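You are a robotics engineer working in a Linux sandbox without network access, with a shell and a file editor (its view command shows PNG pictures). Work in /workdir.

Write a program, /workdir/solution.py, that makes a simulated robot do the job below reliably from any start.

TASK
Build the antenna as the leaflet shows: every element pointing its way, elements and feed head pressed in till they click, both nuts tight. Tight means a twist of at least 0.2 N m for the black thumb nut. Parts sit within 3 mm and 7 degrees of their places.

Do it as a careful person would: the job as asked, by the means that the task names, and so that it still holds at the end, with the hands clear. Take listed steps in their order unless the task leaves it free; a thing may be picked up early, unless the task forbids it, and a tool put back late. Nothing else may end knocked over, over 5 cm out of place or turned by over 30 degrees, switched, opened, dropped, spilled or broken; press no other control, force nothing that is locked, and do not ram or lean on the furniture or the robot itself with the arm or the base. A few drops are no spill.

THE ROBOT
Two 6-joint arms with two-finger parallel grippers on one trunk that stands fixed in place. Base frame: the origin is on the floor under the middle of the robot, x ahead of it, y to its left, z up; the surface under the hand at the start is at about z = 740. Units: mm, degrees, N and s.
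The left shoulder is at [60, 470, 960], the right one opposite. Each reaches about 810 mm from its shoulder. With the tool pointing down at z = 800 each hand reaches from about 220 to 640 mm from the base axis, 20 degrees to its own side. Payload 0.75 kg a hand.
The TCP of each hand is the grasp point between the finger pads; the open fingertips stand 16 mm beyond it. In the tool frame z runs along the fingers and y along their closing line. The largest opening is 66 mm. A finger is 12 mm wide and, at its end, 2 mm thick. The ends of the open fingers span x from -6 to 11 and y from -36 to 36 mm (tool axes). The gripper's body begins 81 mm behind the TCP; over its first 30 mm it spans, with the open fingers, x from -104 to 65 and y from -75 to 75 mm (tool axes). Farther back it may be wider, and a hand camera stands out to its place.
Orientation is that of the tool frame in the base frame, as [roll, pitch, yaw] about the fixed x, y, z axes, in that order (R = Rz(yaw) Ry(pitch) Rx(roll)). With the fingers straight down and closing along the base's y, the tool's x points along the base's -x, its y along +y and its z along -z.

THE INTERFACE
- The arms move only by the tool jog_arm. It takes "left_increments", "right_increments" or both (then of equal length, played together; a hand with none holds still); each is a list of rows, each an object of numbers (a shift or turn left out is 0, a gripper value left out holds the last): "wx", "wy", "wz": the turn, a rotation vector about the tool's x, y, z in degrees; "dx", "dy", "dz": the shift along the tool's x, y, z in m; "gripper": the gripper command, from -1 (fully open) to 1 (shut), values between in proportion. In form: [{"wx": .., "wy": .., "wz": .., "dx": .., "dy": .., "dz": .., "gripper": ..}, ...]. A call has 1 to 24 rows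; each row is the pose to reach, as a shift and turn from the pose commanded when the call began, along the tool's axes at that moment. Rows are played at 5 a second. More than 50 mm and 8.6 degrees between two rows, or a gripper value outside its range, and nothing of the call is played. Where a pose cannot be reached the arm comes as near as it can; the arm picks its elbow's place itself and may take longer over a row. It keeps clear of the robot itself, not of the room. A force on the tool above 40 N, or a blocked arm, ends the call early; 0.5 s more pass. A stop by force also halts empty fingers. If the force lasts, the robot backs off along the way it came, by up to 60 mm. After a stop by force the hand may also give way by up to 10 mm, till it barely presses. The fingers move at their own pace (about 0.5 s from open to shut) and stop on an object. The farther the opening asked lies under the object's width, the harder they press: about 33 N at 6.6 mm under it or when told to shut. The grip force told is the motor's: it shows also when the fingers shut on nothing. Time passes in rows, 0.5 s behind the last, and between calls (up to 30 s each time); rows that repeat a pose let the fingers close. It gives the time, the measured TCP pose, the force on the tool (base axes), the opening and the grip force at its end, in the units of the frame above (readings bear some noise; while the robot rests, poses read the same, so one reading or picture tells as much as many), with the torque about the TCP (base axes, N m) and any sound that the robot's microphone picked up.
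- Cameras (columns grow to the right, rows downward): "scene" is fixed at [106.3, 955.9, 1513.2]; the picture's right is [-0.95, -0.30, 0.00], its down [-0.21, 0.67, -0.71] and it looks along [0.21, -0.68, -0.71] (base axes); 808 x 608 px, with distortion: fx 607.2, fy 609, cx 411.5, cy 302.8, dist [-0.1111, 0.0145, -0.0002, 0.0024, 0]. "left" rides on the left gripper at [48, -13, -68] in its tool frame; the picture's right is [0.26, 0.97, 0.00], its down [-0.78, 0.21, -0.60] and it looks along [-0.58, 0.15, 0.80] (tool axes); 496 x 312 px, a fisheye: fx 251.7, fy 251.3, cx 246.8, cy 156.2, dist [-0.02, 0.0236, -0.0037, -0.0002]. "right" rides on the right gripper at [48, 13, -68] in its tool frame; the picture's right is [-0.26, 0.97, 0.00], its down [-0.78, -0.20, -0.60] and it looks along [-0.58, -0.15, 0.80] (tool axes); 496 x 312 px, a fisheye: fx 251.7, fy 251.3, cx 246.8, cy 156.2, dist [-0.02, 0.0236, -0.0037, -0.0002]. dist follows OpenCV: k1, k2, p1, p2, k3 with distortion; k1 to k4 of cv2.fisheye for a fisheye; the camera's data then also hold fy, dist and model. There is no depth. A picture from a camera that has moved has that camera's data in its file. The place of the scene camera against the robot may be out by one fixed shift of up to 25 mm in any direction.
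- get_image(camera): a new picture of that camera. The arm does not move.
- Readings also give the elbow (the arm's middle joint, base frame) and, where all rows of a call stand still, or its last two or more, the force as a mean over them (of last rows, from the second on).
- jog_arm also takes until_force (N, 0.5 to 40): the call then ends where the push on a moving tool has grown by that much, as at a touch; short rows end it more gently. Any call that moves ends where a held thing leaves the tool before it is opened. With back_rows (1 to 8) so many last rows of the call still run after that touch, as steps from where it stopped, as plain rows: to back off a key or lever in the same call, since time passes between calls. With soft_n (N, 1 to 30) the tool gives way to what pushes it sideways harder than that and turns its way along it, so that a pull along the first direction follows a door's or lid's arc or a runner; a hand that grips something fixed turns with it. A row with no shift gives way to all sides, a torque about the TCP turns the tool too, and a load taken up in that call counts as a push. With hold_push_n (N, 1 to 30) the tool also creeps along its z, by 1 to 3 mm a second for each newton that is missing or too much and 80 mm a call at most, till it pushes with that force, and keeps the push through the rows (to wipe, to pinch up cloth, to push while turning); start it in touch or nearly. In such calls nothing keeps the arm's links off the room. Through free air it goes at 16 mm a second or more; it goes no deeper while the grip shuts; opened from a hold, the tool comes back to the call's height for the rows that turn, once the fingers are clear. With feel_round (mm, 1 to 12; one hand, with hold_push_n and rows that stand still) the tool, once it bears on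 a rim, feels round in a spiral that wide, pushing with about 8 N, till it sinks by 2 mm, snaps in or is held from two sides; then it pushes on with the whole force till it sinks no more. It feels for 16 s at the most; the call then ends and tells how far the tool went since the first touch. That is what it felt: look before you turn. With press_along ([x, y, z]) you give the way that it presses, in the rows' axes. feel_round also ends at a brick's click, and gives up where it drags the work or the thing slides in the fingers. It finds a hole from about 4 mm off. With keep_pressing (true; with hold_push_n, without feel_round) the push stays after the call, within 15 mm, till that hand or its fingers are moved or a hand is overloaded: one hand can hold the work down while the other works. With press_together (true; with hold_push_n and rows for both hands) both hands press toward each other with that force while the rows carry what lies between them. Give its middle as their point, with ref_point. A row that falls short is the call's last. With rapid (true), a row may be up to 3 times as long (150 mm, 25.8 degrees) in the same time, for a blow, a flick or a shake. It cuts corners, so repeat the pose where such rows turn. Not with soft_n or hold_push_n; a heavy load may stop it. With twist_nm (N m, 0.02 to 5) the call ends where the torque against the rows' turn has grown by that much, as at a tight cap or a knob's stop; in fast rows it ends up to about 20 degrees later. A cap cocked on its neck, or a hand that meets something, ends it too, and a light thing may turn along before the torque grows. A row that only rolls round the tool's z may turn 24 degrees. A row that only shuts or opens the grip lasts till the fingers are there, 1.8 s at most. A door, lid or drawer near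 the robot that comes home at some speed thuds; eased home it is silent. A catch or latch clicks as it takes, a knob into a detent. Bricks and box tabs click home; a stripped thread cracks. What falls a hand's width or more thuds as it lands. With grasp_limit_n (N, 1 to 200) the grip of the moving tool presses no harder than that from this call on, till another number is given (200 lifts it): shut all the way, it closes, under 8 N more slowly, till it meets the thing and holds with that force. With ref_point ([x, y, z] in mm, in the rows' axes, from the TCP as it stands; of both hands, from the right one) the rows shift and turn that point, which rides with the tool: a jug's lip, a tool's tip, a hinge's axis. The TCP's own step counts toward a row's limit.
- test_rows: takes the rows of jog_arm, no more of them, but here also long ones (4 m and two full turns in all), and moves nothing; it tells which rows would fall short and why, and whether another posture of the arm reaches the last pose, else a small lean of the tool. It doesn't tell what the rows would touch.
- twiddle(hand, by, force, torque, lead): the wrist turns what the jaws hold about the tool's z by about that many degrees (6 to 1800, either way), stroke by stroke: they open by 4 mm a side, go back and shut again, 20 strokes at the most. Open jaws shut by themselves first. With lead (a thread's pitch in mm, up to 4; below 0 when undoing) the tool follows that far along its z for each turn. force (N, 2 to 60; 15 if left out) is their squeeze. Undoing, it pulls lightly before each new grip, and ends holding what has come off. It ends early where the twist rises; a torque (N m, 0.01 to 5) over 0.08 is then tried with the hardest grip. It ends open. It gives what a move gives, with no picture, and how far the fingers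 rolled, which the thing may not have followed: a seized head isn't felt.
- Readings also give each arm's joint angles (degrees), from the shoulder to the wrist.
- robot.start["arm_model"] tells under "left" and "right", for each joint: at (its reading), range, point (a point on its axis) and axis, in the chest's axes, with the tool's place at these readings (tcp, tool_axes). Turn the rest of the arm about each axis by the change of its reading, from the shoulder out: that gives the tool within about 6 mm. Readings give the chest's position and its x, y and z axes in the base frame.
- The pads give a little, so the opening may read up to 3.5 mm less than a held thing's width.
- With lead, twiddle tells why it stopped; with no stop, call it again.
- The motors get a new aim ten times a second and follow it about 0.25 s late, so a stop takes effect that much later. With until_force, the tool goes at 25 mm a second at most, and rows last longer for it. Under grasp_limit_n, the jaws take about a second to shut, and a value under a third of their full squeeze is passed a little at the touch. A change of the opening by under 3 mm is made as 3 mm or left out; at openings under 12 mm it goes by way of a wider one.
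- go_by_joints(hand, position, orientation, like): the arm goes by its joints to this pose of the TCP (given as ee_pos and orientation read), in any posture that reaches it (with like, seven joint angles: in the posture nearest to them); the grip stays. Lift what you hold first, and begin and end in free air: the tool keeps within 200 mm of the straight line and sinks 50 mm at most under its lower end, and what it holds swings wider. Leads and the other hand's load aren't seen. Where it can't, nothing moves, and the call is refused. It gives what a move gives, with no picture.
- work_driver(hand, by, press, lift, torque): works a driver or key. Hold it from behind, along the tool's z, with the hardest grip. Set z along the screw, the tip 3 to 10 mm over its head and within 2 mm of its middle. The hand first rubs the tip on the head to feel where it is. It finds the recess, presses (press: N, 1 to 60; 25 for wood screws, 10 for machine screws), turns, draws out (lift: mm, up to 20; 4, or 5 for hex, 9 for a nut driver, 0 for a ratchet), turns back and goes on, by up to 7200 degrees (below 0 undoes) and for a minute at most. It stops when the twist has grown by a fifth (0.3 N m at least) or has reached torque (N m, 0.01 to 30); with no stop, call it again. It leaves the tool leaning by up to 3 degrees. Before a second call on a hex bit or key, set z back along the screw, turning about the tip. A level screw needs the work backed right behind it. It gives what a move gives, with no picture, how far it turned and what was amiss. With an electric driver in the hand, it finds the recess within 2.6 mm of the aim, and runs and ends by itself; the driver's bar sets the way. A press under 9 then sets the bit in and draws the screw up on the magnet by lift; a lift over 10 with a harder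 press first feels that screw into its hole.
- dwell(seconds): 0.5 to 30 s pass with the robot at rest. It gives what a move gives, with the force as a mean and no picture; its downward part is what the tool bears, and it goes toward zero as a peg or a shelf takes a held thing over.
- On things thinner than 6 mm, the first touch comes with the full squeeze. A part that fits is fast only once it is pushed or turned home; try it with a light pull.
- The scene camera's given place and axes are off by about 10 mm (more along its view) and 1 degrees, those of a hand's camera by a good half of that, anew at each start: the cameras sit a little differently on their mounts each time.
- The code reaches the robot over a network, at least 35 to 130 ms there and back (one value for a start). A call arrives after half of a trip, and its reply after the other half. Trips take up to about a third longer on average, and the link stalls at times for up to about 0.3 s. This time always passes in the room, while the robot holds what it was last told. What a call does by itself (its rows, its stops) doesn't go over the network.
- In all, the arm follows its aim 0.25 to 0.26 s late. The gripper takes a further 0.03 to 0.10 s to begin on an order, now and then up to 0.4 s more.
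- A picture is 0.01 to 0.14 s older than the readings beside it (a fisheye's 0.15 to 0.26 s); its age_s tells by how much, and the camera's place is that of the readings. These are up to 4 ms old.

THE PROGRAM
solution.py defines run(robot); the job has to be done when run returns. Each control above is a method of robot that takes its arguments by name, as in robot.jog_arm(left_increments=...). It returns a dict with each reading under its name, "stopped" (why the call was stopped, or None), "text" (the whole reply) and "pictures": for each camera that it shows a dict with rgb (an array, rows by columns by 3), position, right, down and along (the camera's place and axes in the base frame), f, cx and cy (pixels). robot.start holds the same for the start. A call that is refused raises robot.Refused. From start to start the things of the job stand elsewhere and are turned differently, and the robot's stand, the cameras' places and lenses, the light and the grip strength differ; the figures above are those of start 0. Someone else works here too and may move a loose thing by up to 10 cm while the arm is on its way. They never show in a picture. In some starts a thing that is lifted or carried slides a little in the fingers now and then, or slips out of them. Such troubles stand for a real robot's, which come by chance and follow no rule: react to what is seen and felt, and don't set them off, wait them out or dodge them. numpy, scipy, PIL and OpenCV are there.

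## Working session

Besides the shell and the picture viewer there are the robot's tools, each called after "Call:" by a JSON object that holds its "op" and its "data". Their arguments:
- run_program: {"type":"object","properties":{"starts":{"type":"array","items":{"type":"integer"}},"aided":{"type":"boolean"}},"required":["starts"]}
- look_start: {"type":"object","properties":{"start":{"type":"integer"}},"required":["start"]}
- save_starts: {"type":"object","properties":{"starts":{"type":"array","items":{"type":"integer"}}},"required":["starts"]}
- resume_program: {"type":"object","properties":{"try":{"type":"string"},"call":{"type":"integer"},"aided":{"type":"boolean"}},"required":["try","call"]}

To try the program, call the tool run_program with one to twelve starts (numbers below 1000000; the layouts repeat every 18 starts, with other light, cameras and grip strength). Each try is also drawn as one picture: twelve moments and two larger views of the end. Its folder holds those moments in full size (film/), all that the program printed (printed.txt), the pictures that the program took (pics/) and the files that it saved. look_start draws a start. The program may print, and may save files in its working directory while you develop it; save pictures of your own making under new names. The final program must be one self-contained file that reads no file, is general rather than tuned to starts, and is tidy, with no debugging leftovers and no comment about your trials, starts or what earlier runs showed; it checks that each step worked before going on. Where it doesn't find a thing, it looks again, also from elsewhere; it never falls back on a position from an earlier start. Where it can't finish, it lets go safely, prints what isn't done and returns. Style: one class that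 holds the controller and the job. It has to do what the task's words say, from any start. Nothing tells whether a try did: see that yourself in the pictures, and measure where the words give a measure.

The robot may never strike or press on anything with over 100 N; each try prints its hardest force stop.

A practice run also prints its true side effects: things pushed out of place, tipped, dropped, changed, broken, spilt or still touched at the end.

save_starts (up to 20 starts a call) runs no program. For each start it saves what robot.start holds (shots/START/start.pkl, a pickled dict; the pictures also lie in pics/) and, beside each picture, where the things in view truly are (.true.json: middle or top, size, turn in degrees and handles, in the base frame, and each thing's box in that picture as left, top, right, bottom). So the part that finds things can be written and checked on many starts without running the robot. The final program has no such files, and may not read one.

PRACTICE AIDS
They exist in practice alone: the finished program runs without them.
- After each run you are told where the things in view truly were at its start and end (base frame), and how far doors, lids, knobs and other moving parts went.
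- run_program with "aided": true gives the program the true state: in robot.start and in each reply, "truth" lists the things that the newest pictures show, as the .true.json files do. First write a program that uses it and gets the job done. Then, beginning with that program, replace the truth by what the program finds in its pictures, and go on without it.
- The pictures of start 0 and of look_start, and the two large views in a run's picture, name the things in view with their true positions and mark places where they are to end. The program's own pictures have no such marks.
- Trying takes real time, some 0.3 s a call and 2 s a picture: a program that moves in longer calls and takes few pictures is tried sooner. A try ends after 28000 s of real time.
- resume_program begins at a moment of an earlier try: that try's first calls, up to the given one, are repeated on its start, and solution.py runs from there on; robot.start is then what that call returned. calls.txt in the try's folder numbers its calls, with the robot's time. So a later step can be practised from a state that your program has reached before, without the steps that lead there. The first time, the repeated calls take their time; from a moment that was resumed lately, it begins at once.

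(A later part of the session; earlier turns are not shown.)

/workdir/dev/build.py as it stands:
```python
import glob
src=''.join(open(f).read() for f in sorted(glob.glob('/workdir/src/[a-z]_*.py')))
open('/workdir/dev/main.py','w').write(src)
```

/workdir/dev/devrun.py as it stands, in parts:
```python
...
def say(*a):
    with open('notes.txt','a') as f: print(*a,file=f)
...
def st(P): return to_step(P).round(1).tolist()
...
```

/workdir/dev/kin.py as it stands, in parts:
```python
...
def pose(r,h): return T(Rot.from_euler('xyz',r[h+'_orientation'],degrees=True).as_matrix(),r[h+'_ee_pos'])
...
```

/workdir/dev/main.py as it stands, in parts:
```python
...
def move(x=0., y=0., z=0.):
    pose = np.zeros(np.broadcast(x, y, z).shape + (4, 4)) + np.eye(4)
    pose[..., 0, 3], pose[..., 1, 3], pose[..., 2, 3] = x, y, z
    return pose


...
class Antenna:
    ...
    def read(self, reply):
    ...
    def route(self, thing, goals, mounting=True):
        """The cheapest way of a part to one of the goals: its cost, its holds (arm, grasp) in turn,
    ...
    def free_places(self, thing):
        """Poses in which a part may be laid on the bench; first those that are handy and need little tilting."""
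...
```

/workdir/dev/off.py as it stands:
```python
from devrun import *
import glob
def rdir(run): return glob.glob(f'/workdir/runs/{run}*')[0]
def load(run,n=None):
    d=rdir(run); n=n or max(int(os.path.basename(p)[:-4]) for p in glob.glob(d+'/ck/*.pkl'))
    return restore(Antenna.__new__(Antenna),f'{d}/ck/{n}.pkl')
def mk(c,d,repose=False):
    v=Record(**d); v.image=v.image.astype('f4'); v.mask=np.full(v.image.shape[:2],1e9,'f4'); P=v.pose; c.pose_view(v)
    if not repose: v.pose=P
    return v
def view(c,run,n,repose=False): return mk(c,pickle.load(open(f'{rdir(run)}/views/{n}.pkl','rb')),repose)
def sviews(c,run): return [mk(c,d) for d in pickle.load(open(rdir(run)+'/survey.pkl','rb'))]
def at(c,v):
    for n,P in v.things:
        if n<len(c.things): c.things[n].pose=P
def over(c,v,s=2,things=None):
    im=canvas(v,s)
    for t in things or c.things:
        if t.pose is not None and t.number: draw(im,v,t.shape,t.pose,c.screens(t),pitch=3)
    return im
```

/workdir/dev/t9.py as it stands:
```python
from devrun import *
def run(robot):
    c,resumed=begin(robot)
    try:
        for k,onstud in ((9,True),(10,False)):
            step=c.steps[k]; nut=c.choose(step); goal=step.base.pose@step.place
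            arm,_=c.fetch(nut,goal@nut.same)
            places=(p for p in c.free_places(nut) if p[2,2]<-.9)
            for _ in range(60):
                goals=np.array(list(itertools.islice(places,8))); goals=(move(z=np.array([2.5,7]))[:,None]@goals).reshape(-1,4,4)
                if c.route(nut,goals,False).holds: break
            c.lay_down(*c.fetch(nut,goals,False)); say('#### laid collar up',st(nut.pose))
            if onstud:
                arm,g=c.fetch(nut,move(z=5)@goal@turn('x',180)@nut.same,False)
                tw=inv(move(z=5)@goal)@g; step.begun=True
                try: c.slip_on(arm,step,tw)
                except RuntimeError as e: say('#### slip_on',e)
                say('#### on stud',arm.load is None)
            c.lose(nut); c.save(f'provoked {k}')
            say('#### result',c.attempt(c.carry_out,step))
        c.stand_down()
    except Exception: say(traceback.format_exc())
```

Call:
{"op": "resume_program", "data": {"try": "044_start121", "call": 798}}

```text
start 121: the program ran to its end; ended at 1584 s after 13 calls; force stops 1, the hardest at 42 N; side effects: antenna nut is still touched; picture: runs/048_start121/film.png
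truly, at the start (base frame, mm): upper boom middle [319.0, 347.0, 758.0], turned -91.0 degrees; red antenna element middle [544.0, 471.0, 747.0], turned -68.0 degrees; red antenna element middle [623.0, 73.0, 760.0], turned -102.0 degrees; orange antenna element middle [596.0, 644.0, 747.0], turned 82.0 degrees; orange antenna element middle [624.0, -89.0, 747.0], turned 175.0 degrees; yellow antenna element middle [414.0, 420.0, 747.0], turned -109.0 degrees; yellow antenna element middle [579.0, -20.0, 761.0], turned -102.0 degrees; green antenna element middle [283.0, 778.0, 747.0], turned 105.0 degrees; green antenna element middle [600.0, 211.0, 747.0], turned 160.0 degrees; blue antenna element middle [402.0, 543.0, 747.0], turned 33.0 degrees; blue antenna element middle [575.0, 319.0, 747.0], turned 86.0 degrees; purple antenna element middle [378.0, 776.0, 748.0], turned -37.0 degrees; purple antenna element middle [567.0, 157.0, 748.0], turned 178.0 degrees; brass spacer middle [400.0, 630.0, 750.0], turned 104.0 degrees; white spacer middle [244.0, 356.0, 750.0], turned -178.0 degrees; black thumb nut middle [339.0, 96.0, 749.0], turned -150.0 degrees
truly, at the end (base frame, mm): upper boom middle [500.0, 340.0, 840.0], turned -90.0 degrees; red antenna element middle [570.0, 476.0, 812.0], turned -89.0 degrees; red antenna element middle [623.0, 73.0, 760.0], turned -102.0 degrees; orange antenna element middle [442.0, 418.0, 812.0], turned 90.0 degrees; orange antenna element middle [624.0, -89.0, 747.0], turned 175.0 degrees; yellow antenna element middle [548.0, 367.0, 812.0], turned -90.0 degrees; yellow antenna element middle [579.0, -20.0, 761.0], turned -102.0 degrees; green antenna element middle [283.0, 778.0, 747.0], turned 105.0 degrees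; green antenna element middle [461.0, 321.0, 812.0], turned 90.0 degrees; blue antenna element middle [402.0, 543.0, 747.0], turned 33.0 degrees; blue antenna element middle [531.0, 279.0, 812.0], turned -90.0 degrees; purple antenna element middle [378.0, 776.0, 748.0], turned -37.0 degrees; purple antenna element middle [474.0, 239.0, 812.0], turned 90.0 degrees; brass spacer middle [500.0, 514.0, 820.0], turned 106.0 degrees; white spacer middle [500.0, 202.0, 820.0], turned -120.0 degrees; black thumb nut middle [337.0, 97.0, 784.0], turned -150.0 degrees
```

```bash
cd /workdir; cat solution.py | head -3; ls runs | tail -3; tail -22 runs/048_start121/notes.txt | cut -c1-200
```

```text
import sys; sys.path.insert(0,'/workdir/dev')
from t9 import run
046_start149
046_start154
048_start121
 #811 route black nut17 70.0 
 #811 route black nut17 70.0 
 #811 route black nut17 70.0 
 #811 route black nut17 70.0 
 #811 route black nut17 70.0 
 #811 route black nut17 70.0 
 #811 route black nut17 70.0 
 #811 route black nut17 70.0 
 #811 route black nut17 70.0 
 #811 route black nut17 70.0 
 #811 route black nut17 70.0 
 #811 route black nut17 70.0 
 #811 route black nut17 70.0 
 #811 route black nut17 70.0 
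 #811 route black nut17 70.0 
 #811 route black nut17 70.0 
Traceback (most recent call last):
  File "/workdir/dev/t9.py", line 10, in run
    goals=np.array(list(itertools.islice(places,8))); goals=(move(z=np.array([2.5,7]))[:,None]@goals).reshape(-1,4,4)
                                                             ~~~~~~~~~~~~~~~~~~~~~~~~~~~~~~~~~^~~~~~
ValueError: matmul: Input operand 1 has a mismatch in its core dimension 0, with gufunc signature (n?,k),(k,m?)->(n?,m?) (size 0 is different from 4)
```

```bash
cd /workdir/dev; export OMP_NUM_THREADS=1 OPENBLAS_NUM_THREADS=1; python3 - <<'EOF'
s=open('t9.py').read()
s=s.replace("            places=(p","            keep=nut.grasps.copy(); nut.grasps['passing']=True\n            places=(p")
s=s.replace("say('#### laid collar up',st(nut.pose))","say('#### laid collar up',st(nut.pose)); nut.grasps=keep")
open('t9.py','w').write(s)
EOF
cat > n4.py <<'EOF'
from off import *
c=load('044_start121',798); step=c.steps[9]; nut=step.part; goal=step.base.pose@step.place
ro=c.route(nut,goal@nut.same); arm,g=ro.holds[0]; arm.load,arm.grasp=nut,g; nut.pose=move(z=40)@nut.pose
nut.grasps['passing']=True
places=(p for p in c.free_places(nut) if p[2,2]<-.9)
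for i in range(60):
    goals=np.array(list(itertools.islice(places,8))); goals=(move(z=np.array([2.5,7]))[:,None]@goals).reshape(-1,4,4)
    ro=c.route(nut,goals,False)
    if ro.holds: print(i,ro.cost,ro.goal[:3,3]); break
EOF
python3 n4.py 2>&1 | tail -3; rm -f notes.txt
```

```text
0 14.425265028515664 [380.33 -39.36 751.  ]
```

Call:
{"op": "resume_program", "data": {"try": "044_start121", "call": 798}}

```text
start 121: the program ran to its end; ended at 2435 s after 426 calls; force stops 0; side effects: none; picture: runs/049_start121/film.png
truly, at the start (base frame, mm): upper boom middle [319.0, 347.0, 758.0], turned -91.0 degrees; red antenna element middle [544.0, 471.0, 747.0], turned -68.0 degrees; red antenna element middle [623.0, 73.0, 760.0], turned -102.0 degrees; orange antenna element middle [596.0, 644.0, 747.0], turned 82.0 degrees; orange antenna element middle [624.0, -89.0, 747.0], turned 175.0 degrees; yellow antenna element middle [414.0, 420.0, 747.0], turned -109.0 degrees; yellow antenna element middle [579.0, -20.0, 761.0], turned -102.0 degrees; green antenna element middle [283.0, 778.0, 747.0], turned 105.0 degrees; green antenna element middle [600.0, 211.0, 747.0], turned 160.0 degrees; blue antenna element middle [402.0, 543.0, 747.0], turned 33.0 degrees; blue antenna element middle [575.0, 319.0, 747.0], turned 86.0 degrees; purple antenna element middle [378.0, 776.0, 748.0], turned -37.0 degrees; purple antenna element middle [567.0, 157.0, 748.0], turned 178.0 degrees; brass spacer middle [400.0, 630.0, 750.0], turned 104.0 degrees; white spacer middle [244.0, 356.0, 750.0], turned -178.0 degrees; black thumb nut middle [339.0, 96.0, 749.0], turned -150.0 degrees
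truly, at the end (base frame, mm): upper boom middle [500.0, 340.0, 840.0], turned -90.0 degrees; red antenna element middle [570.0, 476.0, 812.0], turned -89.0 degrees; red antenna element middle [623.0, 73.0, 760.0], turned -102.0 degrees; orange antenna element middle [442.0, 418.0, 812.0], turned 90.0 degrees; orange antenna element middle [624.0, -89.0, 747.0], turned 175.0 degrees; yellow antenna element middle [548.0, 367.0, 812.0], turned -90.0 degrees; yellow antenna element middle [579.0, -20.0, 761.0], turned -102.0 degrees; green antenna element middle [283.0, 778.0, 747.0], turned 105.0 degrees; green antenna element middle [461.0, 321.0, 812.0], turned 90.0 degrees; blue antenna element middle [402.0, 543.0, 747.0], turned 33.0 degrees; blue antenna element middle [531.0, 279.0, 812.0], turned -90.0 degrees; purple antenna element middle [378.0, 776.0, 748.0], turned -37.0 degrees; purple antenna element middle [474.0, 239.0, 812.0], turned 90.0 degrees; brass spacer middle [500.0, 514.0, 820.0], turned 106.0 degrees; white spacer middle [500.0, 202.0, 820.0], turned -120.0 degrees; black thumb nut middle [500.0, 202.0, 858.0], turned -97.0 degrees
```

```bash
cd /workdir; grep -v "follow\|settle\|bear\| site\|70.0 *$" runs/049_start121/notes.txt | cut -c1-150 | head -90; cat runs/049_start121/printed.txt | cut -c1-150 | head
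```

```text
 #798 route black nut17 1.3 l w25 p[0.0, 0.0, -2.5] z[0.0, 0.0, -1.0] y[0.7, 0.7, 0.0] 
  v119 confirm True [0.3, 0.3, -0.5, -0.0, 0.0, 0.2] head -0.0 flat 0.79/34 free 0.83 last 0.79/34
  v120 confirm True [-0.1, 0.2, 0.9, 5.3, 2.6, -0.6] head 0.1 flat 0.74/89 free 0.84 last 0.88/62
  #811 grip left 24.8 moved [0.0, -0.3, -0.4, 0.0, 0.0, 0.0]
 #812 route black nut17 1.3 l w25 p[-0.1, 0.1, -3.0] z[-0.0, 0.0, -1.0] y[0.7, 0.7, 0.0] 
 #812 route black nut17 13.2 l w25 p[-0.1, 0.1, -3.0] z[-0.0, 0.0, -1.0] y[0.7, 0.7, 0.0] r w25 p[-1.4, -1.4, 5.0] z[-0.35, -0.35, 0.87] y[-0.7, 0.7, 
 #812 route black nut17 13.2 l w25 p[-0.1, 0.1, -3.0] z[-0.0, 0.0, -1.0] y[0.7, 0.7, 0.0] r w25 p[-1.4, -1.4, 5.0] z[-0.35, -0.35, 0.87] y[-0.7, 0.7, 
  v121 load other [-1.0, 0.9, 0.1, -0.2, -0.1, 0.0] sc 0.20/44 
  #822 grip right 24.3 moved [0.2, 0.5, 0.1, -0.1, 0.1, 0.0]
 #826 route black nut17 1.5 r w25 p[-1.9, -1.9, 4.6] z[-0.36, -0.36, 0.86] y[-0.7, 0.7, 0.0] 
#### laid collar up [380.3, -39.4, 748.5, 176.3, -36.1, -0.0]
 #833 route black nut17 8.4 l w25 p[0.2, 0.4, 2.4] z[0.25, 0.43, 0.87] y[0.9, -0.5, 0.0] 
  v122 confirm True [2.5, -2.7, 0.2, -0.0, -0.0, -0.1] head -0.2 flat 0.96/41 free 0.96 last 0.96/41
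  v123 confirm True [-0.1, -0.3, -0.3, -0.0, 0.0, -0.0] head 0.1 flat 0.96/93 free 0.96 last 0.96/52
  #846 grip left 24.8 moved [-1.5, 0.9, 0.6, -0.4, -0.4, -0.0]
 #847 route black nut17 2.8 l w25 p[0.2, 0.3, 1.7] z[0.25, 0.43, 0.87] y[0.9, -0.5, 0.0] 
  v124 load own [0.4, -0.1, -0.2, 0.1, -0.0, 0.0] sc 0.85/58 
  v125 load own [-0.1, -0.2, -0.1, 0.0, 0.1, 0.0] sc 0.65/58 
   #866 jog_arm hold_p=9 feel_r=3 the left went: [0.7, -1.0, -3.2]
   feel [-0.0, -0.0, 21.4, -90.0, -155.4, 0.3] -> [4.0, -1.6, 14.7, 91.3, 154.5, 0.8] False 24.8
   #870 jog_arm hold_p=9 feel_r=3 the left went: [-1.3, 3.4, -1.1]
   feel [0.8, -0.7, 17.9, 89.7, 155.7, 0.0] -> [2.4, 3.2, 13.5, 89.2, 155.8, 0.5] False 24.8
   #874 jog_arm hold_p=9 feel_r=3 the left went: [-3.3, 0.3, -1.4]
   feel [1.2, 0.4, 16.4, 89.6, 155.7, 0.2] -> [0.8, 0.4, 12.8, 89.5, 155.6, 1.4] False 24.8
   #878 jog_arm hold_p=9 feel_r=3 the left went: [-3.2, -1.0, -1.7]
   feel [0.7, -0.1, 15.9, 89.8, 155.6, -0.3] -> [0.4, 0.5, 12.8, 89.5, 155.2, 0.9] False 24.8
  v127 examine [-0.1, -0.3, -4.3, 1.4, -1.8, 0.5] firm False merits [0, -3, -15, -6, -7, -3] best 0.49/37 52
#### slip_on the black nut did not go on
#### on stud False
== ck 890 provoked 9 t=1787 real=278 cpu=7 view=127
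   stroke left 23 0.0
   #891 jog_arm heard: thud
   #895 jog_arm twist_=0.15 stopped in row 2 (left hand): the torque grew by the amount asked
   wring True idle 0.06 [0.25, 0.27, 0.28, 0.31, 0.36, 0.4] 24.0
   tight h 0.8
== ck 912 step 9 black nut t=1816 real=308 cpu=8 view=128
#### result True
  relocate black nut17 [507.6, 509.0, 902.3, -151.8, 16.6, -138.7]
  relocated True [380.6, 60.6, 754.0, -152.0, 16.2, 85.6]
 #918 route black nut17 12.8 r w25 p[2.4, 2.4, 3.5] z[0.61, 0.61, 0.5] y[0.7, -0.7, 0.0] l w25 p[0.0, 0.0, -2.5] z[0.0, 0.0, -1.0] y[0.7, 0.7, 0.0] 
  search black nut17 ...
  search black nut17 [261.3, -167.2, 748.3, -180.0, -0.0, 0.3]
  v161 confirm False [-225.3, -56.2, 110.7, -10.6, 33.2, 79.0] head -0.2 flat 0.20/87 free 0.76 last 0.76/104
 #1028 route black nut17 15.0 r w25 p[-0.5, 0.1, 2.4] z[-0.48, 0.13, 0.87] y[-0.3, -1.0, 0.0] l w25 p[0.0, 0.0, -2.5] z[0.0, 0.0, -1.0] y[0.9, -0.5, 0
  v162 confirm True [-1.1, -0.8, -0.3, -0.0, -0.0, 0.2] head 0.1 flat 0.94/34 free 0.95 last 0.94/34
  v163 confirm True [1.2, 0.5, -0.5, -0.0, -0.0, -0.0] head 0.6 flat 0.76/92 free 0.76 last 0.95/58
  #1039 grip right 24.6 moved [0.1, 0.1, 0.2, -0.1, 0.1, 0.0]
 #1040 route black nut17 10.2 r w25 p[-0.6, 0.2, 2.0] z[-0.48, 0.13, 0.87] y[-0.3, -1.0, 0.0] l w25 p[-0.5, -0.9, -2.4] z[-0.13, -0.22, -0.97] y[-0.9,
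  v164 load other [0.2, 3.9, -1.3, 0.5, 0.2, 0.3] sc 0.68/58 
  #1051 grip left 24.6 moved [-0.2, 0.0, 0.5, 0.0, 0.0, 0.2]
 #1055 route black nut17 0.7 l w25 p[-0.7, -1.2, -2.3] z[-0.13, -0.22, -0.97] y[-0.9, 0.5, 0.0] 
 #1055 route black nut17 13.8 l w25 p[-0.7, -1.2, -2.3] z[-0.13, -0.22, -0.97] y[-0.9, 0.5, 0.0] r w25 p[-1.9, 0.5, 5.0] z[-0.48, 0.13, 0.87] y[-0.3, 
 #1055 route black nut17 13.8 l w25 p[-0.7, -1.2, -2.3] z[-0.13, -0.22, -0.97] y[-0.9, 0.5, 0.0] r w25 p[-1.9, 0.5, 5.0] z[-0.48, 0.13, 0.87] y[-0.3, 
  v165 load other [-0.7, -3.6, 0.0, -2.0, -0.8, 0.4] sc 0.50/55 
  #1063 grip right 24.6 moved [-0.3, -0.9, 0.6, 0.2, -0.3, -0.3]
 #1067 route black nut17 1.5 r w25 p[-1.9, 0.5, 5.0] z[-0.49, 0.13, 0.86] y[-0.3, -1.0, 0.0] 
#### laid collar up [380.4, 10.6, 748.5, 0.2, 180.0, 0.0]
== ck 1073 provoked 10 t=2097 real=514 cpu=19 view=165
  search black nut17 ...
  search black nut17 [377.6, 9.8, 747.8, -180.0, -0.0, 0.0]
 #1080 route black nut17 14.4 r w25 p[-0.0, -0.5, 2.4] z[-0.0, -0.5, 0.87] y[-1.0, 0.0, 0.0] l w25 p[0.0, 0.0, -2.5] z[0.0, 0.0, -1.0] y[0.0, 1.0, 0.0
  v168 confirm True [-0.5, -0.8, -0.8, -0.0, -0.0, -0.2] head 0.1 flat 0.97/41 free 0.97 last 0.97/41
  v169 confirm True [0.2, 0.2, -0.4, -0.0, 0.0, -0.8] head 0.5 flat 0.95/92 free 0.95 last 0.97/51
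  #1089 grip right 24.0 moved [-0.8, -0.9, 0.6, 0.3, -0.0, -0.2]
 #1090 route black nut17 9.1 r w25 p[-0.0, -0.0, 2.3] z[-0.0, -0.5, 0.87] y[-1.0, 0.0, 0.0] l w25 p[0.0, 0.0, -2.5] z[0.0, 0.0, -1.0] y[-0.3, -1.0, 0.
  v170 load other [-3.0, -0.6, 0.6, 0.7, -1.3, -0.7] sc 0.57/62 
  #1100 grip left 24.3 moved [-0.5, -0.5, 0.2, 0.1, -0.1, 0.1]
 #1104 route black nut17 0.1 l w25 p[-0.3, 0.1, -2.1] z[0.0, -0.0, -1.0] y[-0.3, -1.0, 0.0] 
  v171 load own [-0.6, -0.1, -1.6, 0.1, 0.5, -0.0] sc 0.85/60 
  v172 load own [-0.4, -0.0, -0.7, -0.0, 0.5, 0.0] sc 0.90/58 
   #1115 jog_arm hold_p=9 feel_r=3 the left went: [0.3, 0.2, -1.1]
   feel [-0.1, 0.0, 21.2, 0.0, 0.3, -165.0] -> [0.8, -0.3, 5.3, 0.3, -2.0, -166.1] False 24.0
  v173 inspect [0.3, -0.1, 0.0, -0.0, 0.1, -0.0] sc 0.89/60
   stroke left 23 0.0
   #1199 jog_arm twist_=0.15 stopped in row 23 (left hand): the torque grew by the amount asked
   wring True idle 0.065 [0.22, 0.07, 0.1, 0.16, 0.15, 0.23, 0.24, 0.21, 0.27, 0.27, 0.32, 0.3] 24.0
   tight h 0.2
== ck 1223 step 10 black nut t=2430 real=803 cpu=22 view=174
#### result True
```

```bash
cd /workdir/dev; sed -i 's/for k,onstud in ((9,True),(10,False)):/for k,onstud in ((10,True),):/; s/            c.lose(nut); c.save/            if not c.holder(nut): c.lose(nut)\n            c.save/' t9.py; tail -6 t9.py
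```

```text
                say('#### on stud',arm.load is None)
            if not c.holder(nut): c.lose(nut)
            c.save(f'provoked {k}')
            say('#### result',c.attempt(c.carry_out,step))
        c.stand_down()
    except Exception: say(traceback.format_exc())
```

Call:
{"op": "resume_program", "data": {"try": "044_start121", "call": 798}}

```text
start 121: the program ran to its end; ended at 2136 s after 275 calls; force stops 0; side effects: none; picture: runs/050_start121/film.png
truly, at the start (base frame, mm): upper boom middle [319.0, 347.0, 758.0], turned -91.0 degrees; red antenna element middle [544.0, 471.0, 747.0], turned -68.0 degrees; red antenna element middle [623.0, 73.0, 760.0], turned -102.0 degrees; orange antenna element middle [596.0, 644.0, 747.0], turned 82.0 degrees; orange antenna element middle [624.0, -89.0, 747.0], turned 175.0 degrees; yellow antenna element middle [414.0, 420.0, 747.0], turned -109.0 degrees; yellow antenna element middle [579.0, -20.0, 761.0], turned -102.0 degrees; green antenna element middle [283.0, 778.0, 747.0], turned 105.0 degrees; green antenna element middle [600.0, 211.0, 747.0], turned 160.0 degrees; blue antenna element middle [402.0, 543.0, 747.0], turned 33.0 degrees; blue antenna element middle [575.0, 319.0, 747.0], turned 86.0 degrees; purple antenna element middle [378.0, 776.0, 748.0], turned -37.0 degrees; purple antenna element middle [567.0, 157.0, 748.0], turned 178.0 degrees; brass spacer middle [400.0, 630.0, 750.0], turned 104.0 degrees; white spacer middle [244.0, 356.0, 750.0], turned -178.0 degrees; black thumb nut middle [339.0, 96.0, 749.0], turned -150.0 degrees
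truly, at the end (base frame, mm): upper boom middle [500.0, 340.0, 840.0], turned -90.0 degrees; red antenna element middle [570.0, 476.0, 812.0], turned -89.0 degrees; red antenna element middle [623.0, 73.0, 760.0], turned -102.0 degrees; orange antenna element middle [442.0, 418.0, 812.0], turned 90.0 degrees; orange antenna element middle [624.0, -89.0, 747.0], turned 175.0 degrees; yellow antenna element middle [548.0, 367.0, 812.0], turned -90.0 degrees; yellow antenna element middle [579.0, -20.0, 761.0], turned -102.0 degrees; green antenna element middle [283.0, 778.0, 747.0], turned 105.0 degrees; green antenna element middle [461.0, 321.0, 812.0], turned 90.0 degrees; blue antenna element middle [402.0, 543.0, 747.0], turned 33.0 degrees; blue antenna element middle [531.0, 279.0, 812.0], turned -90.0 degrees; purple antenna element middle [378.0, 776.0, 748.0], turned -37.0 degrees; purple antenna element middle [474.0, 239.0, 812.0], turned 90.0 degrees; brass spacer middle [500.0, 514.0, 820.0], turned 106.0 degrees; white spacer middle [500.0, 202.0, 820.0], turned -120.0 degrees; black thumb nut middle [500.0, 202.0, 858.0], turned -90.0 degrees
```

```bash
cd /workdir; grep -v "follow\|settle\|bear\| site\|70.0 *$\|jog_arm hold" runs/050_start121/notes.txt | cut -c1-125 | sed -n '/laid collar/,$p' | head -48; cat runs/050_start121/printed.txt | cut -c1-150 | head
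```

```text
#### laid collar up [380.3, -39.4, 748.5, 176.3, -36.1, -0.0]
 #831 route black nut17 7.0 l w25 p[0.2, 0.4, 2.4] z[0.25, 0.43, 0.87] y[0.9, -0.5, 0.0] 
  v122 confirm True [3.1, 0.8, 0.1, -0.0, -0.0, 0.0] head -0.1 flat 0.97/41 free 0.97 last 0.97/41
  v123 confirm True [-0.0, -0.1, -0.2, -0.0, 0.0, -0.5] head 0.0 flat 0.97/94 free 0.97 last 0.98/53
  #844 grip left 24.8 moved [0.1, 0.1, 0.1, -0.1, 0.1, 0.0]
 #845 route black nut17 1.5 l w25 p[0.0, 0.1, 2.8] z[0.25, 0.43, 0.87] y[0.9, -0.5, 0.0] 
  v124 load own [0.4, 0.0, -0.4, -0.3, 0.0, -0.0] sc 0.94/57 
  v125 load own [0.1, 0.0, 0.0, 0.0, 0.0, -0.0] sc 0.94/57 
   feel [-0.2, 0.0, 21.8, 142.5, -109.9, -0.3] -> [0.6, 0.1, 4.7, 143.7, -106.2, 3.5] False 25.1
#### on stud True
== ck 860 provoked 10 t=1692 real=114 cpu=5 view=125
  search black nut17 ...
  search black nut17 [506.4, 198.0, 863.9, -180.0, -0.0, 1.2]
  relocate black nut17 [506.4, 198.0, 863.9, -180.0, -0.0, 1.2]
  v128 confirm True [0.0, -0.1, 0.4, 0.0, -0.0, 0.0] head 114.9 flat 0.78/34 free 0.79 last 0.78/34
  v129 confirm True [-0.0, 0.2, -1.9, 0.0, -0.0, 1.7] head 116.8 flat 0.84/97 free 0.85 last 0.89/63
  #878 grip left 24.8 moved [0.2, -0.6, 0.2, 0.2, 0.1, -0.0]
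   #879 jog_arm stopped in row 6 (left hand): the held thing left the tool
!! the left arm was stopped: stopped in row 6 (left hand): the held thing left the tool; the commanded pose is now the measur
!! the black nut slipped out of the left hand
  search black nut17 ...
  search black nut17 [506.4, 198.1, 863.7, -180.0, -0.0, 0.9]
  relocate black nut17 [506.4, 198.1, 863.7, -180.0, -0.0, 0.9]
  v132 confirm True [-0.3, 0.1, 0.4, -0.0, 0.0, -0.1] head 114.8 flat 0.96/34 free 0.95 last 0.96/32
  v133 confirm True [0.1, -0.4, -1.1, -0.0, -0.0, 1.3] head 115.9 flat 0.83/95 free 0.83 last 0.90/60
  #901 grip left 24.8 moved [0.5, -0.6, -0.4, 0.0, -0.2, -0.0]
   #902 jog_arm stopped in row 6 (left hand): the held thing left the tool
!! the left arm was stopped: stopped in row 6 (left hand): the held thing left the tool; the commanded pose is now the measur
!! the black nut slipped out of the left hand
  search black nut17 ...
  search black nut17 [506.4, 198.3, 863.9, -180.0, -0.0, 1.1]
  relocate black nut17 [506.4, 198.3, 863.9, -180.0, -0.0, 1.1]
  v136 confirm True [-0.0, 0.3, -0.1, -0.0, -0.0, -0.4] head 115.5 flat 0.92/33 free 0.91 last 0.91/36
  v137 confirm True [-0.1, 0.1, -0.4, 0.0, -0.0, 0.4] head 115.9 flat 0.87/96 free 0.87 last 0.88/60
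  #919 grip left 24.8 moved [-0.0, -0.2, 0.2, 0.0, 0.0, -0.0]
   #920 jog_arm stopped in row 6 (left hand): the held thing left the tool
!! the left arm was stopped: stopped in row 6 (left hand): the held thing left the tool; the commanded pose is now the measur
!! the black nut slipped out of the left hand
  search black nut17 ...
  search black nut17 [506.6, 198.1, 863.5, -180.0, -0.0, 1.1]
  relocate black nut17 [506.6, 198.1, 863.5, -180.0, -0.0, 1.1]
  v140 confirm True [-0.1, 0.0, -0.1, -0.0, -0.0, -0.0] head 115.2 flat 0.90/34 free 0.90 last 0.90/34
  v141 confirm True [0.1, 0.0, -0.5, -0.0, 0.0, 0.3] head 115.7 flat 0.91/93 free 0.91 last 0.93/59
  #937 grip left 24.6 moved [-0.3, -0.6, -0.2, 0.2, -0.1, 0.1]
  relocated True [380.4, 10.6, 748.5, -180.0, 0.0, -135.1]
 #944 route black nut17 14.4 r w25 p[-0.4, 0.4, 2.4] z[-0.35, 0.35, 0.87] y[0.7, 0.7, 0.0] l w25 p[0.0, 0.0, -2.5] z[0.0, 0.0
  v142 confirm True [2.1, 2.9, -0.1, -0.0, -0.0, -0.4] head 0.1 flat 0.97/41 free 0.97 last 0.97/41
  v143 confirm True [0.5, -1.2, -0.9, 0.0, -0.0, -0.8] head 1.0 flat 0.96/93 free 0.97 last 0.97/52
```

```bash
cd /workdir/dev; python3 build.py; cp main.py ../solution.py; cd ..; python3 -c "import solution; print('ok')"; diff cache/solution_046.py solution.py | grep -c '^>'; grep -c "devrun\|/workdir" solution.py
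```

```text
ok
19
0
```

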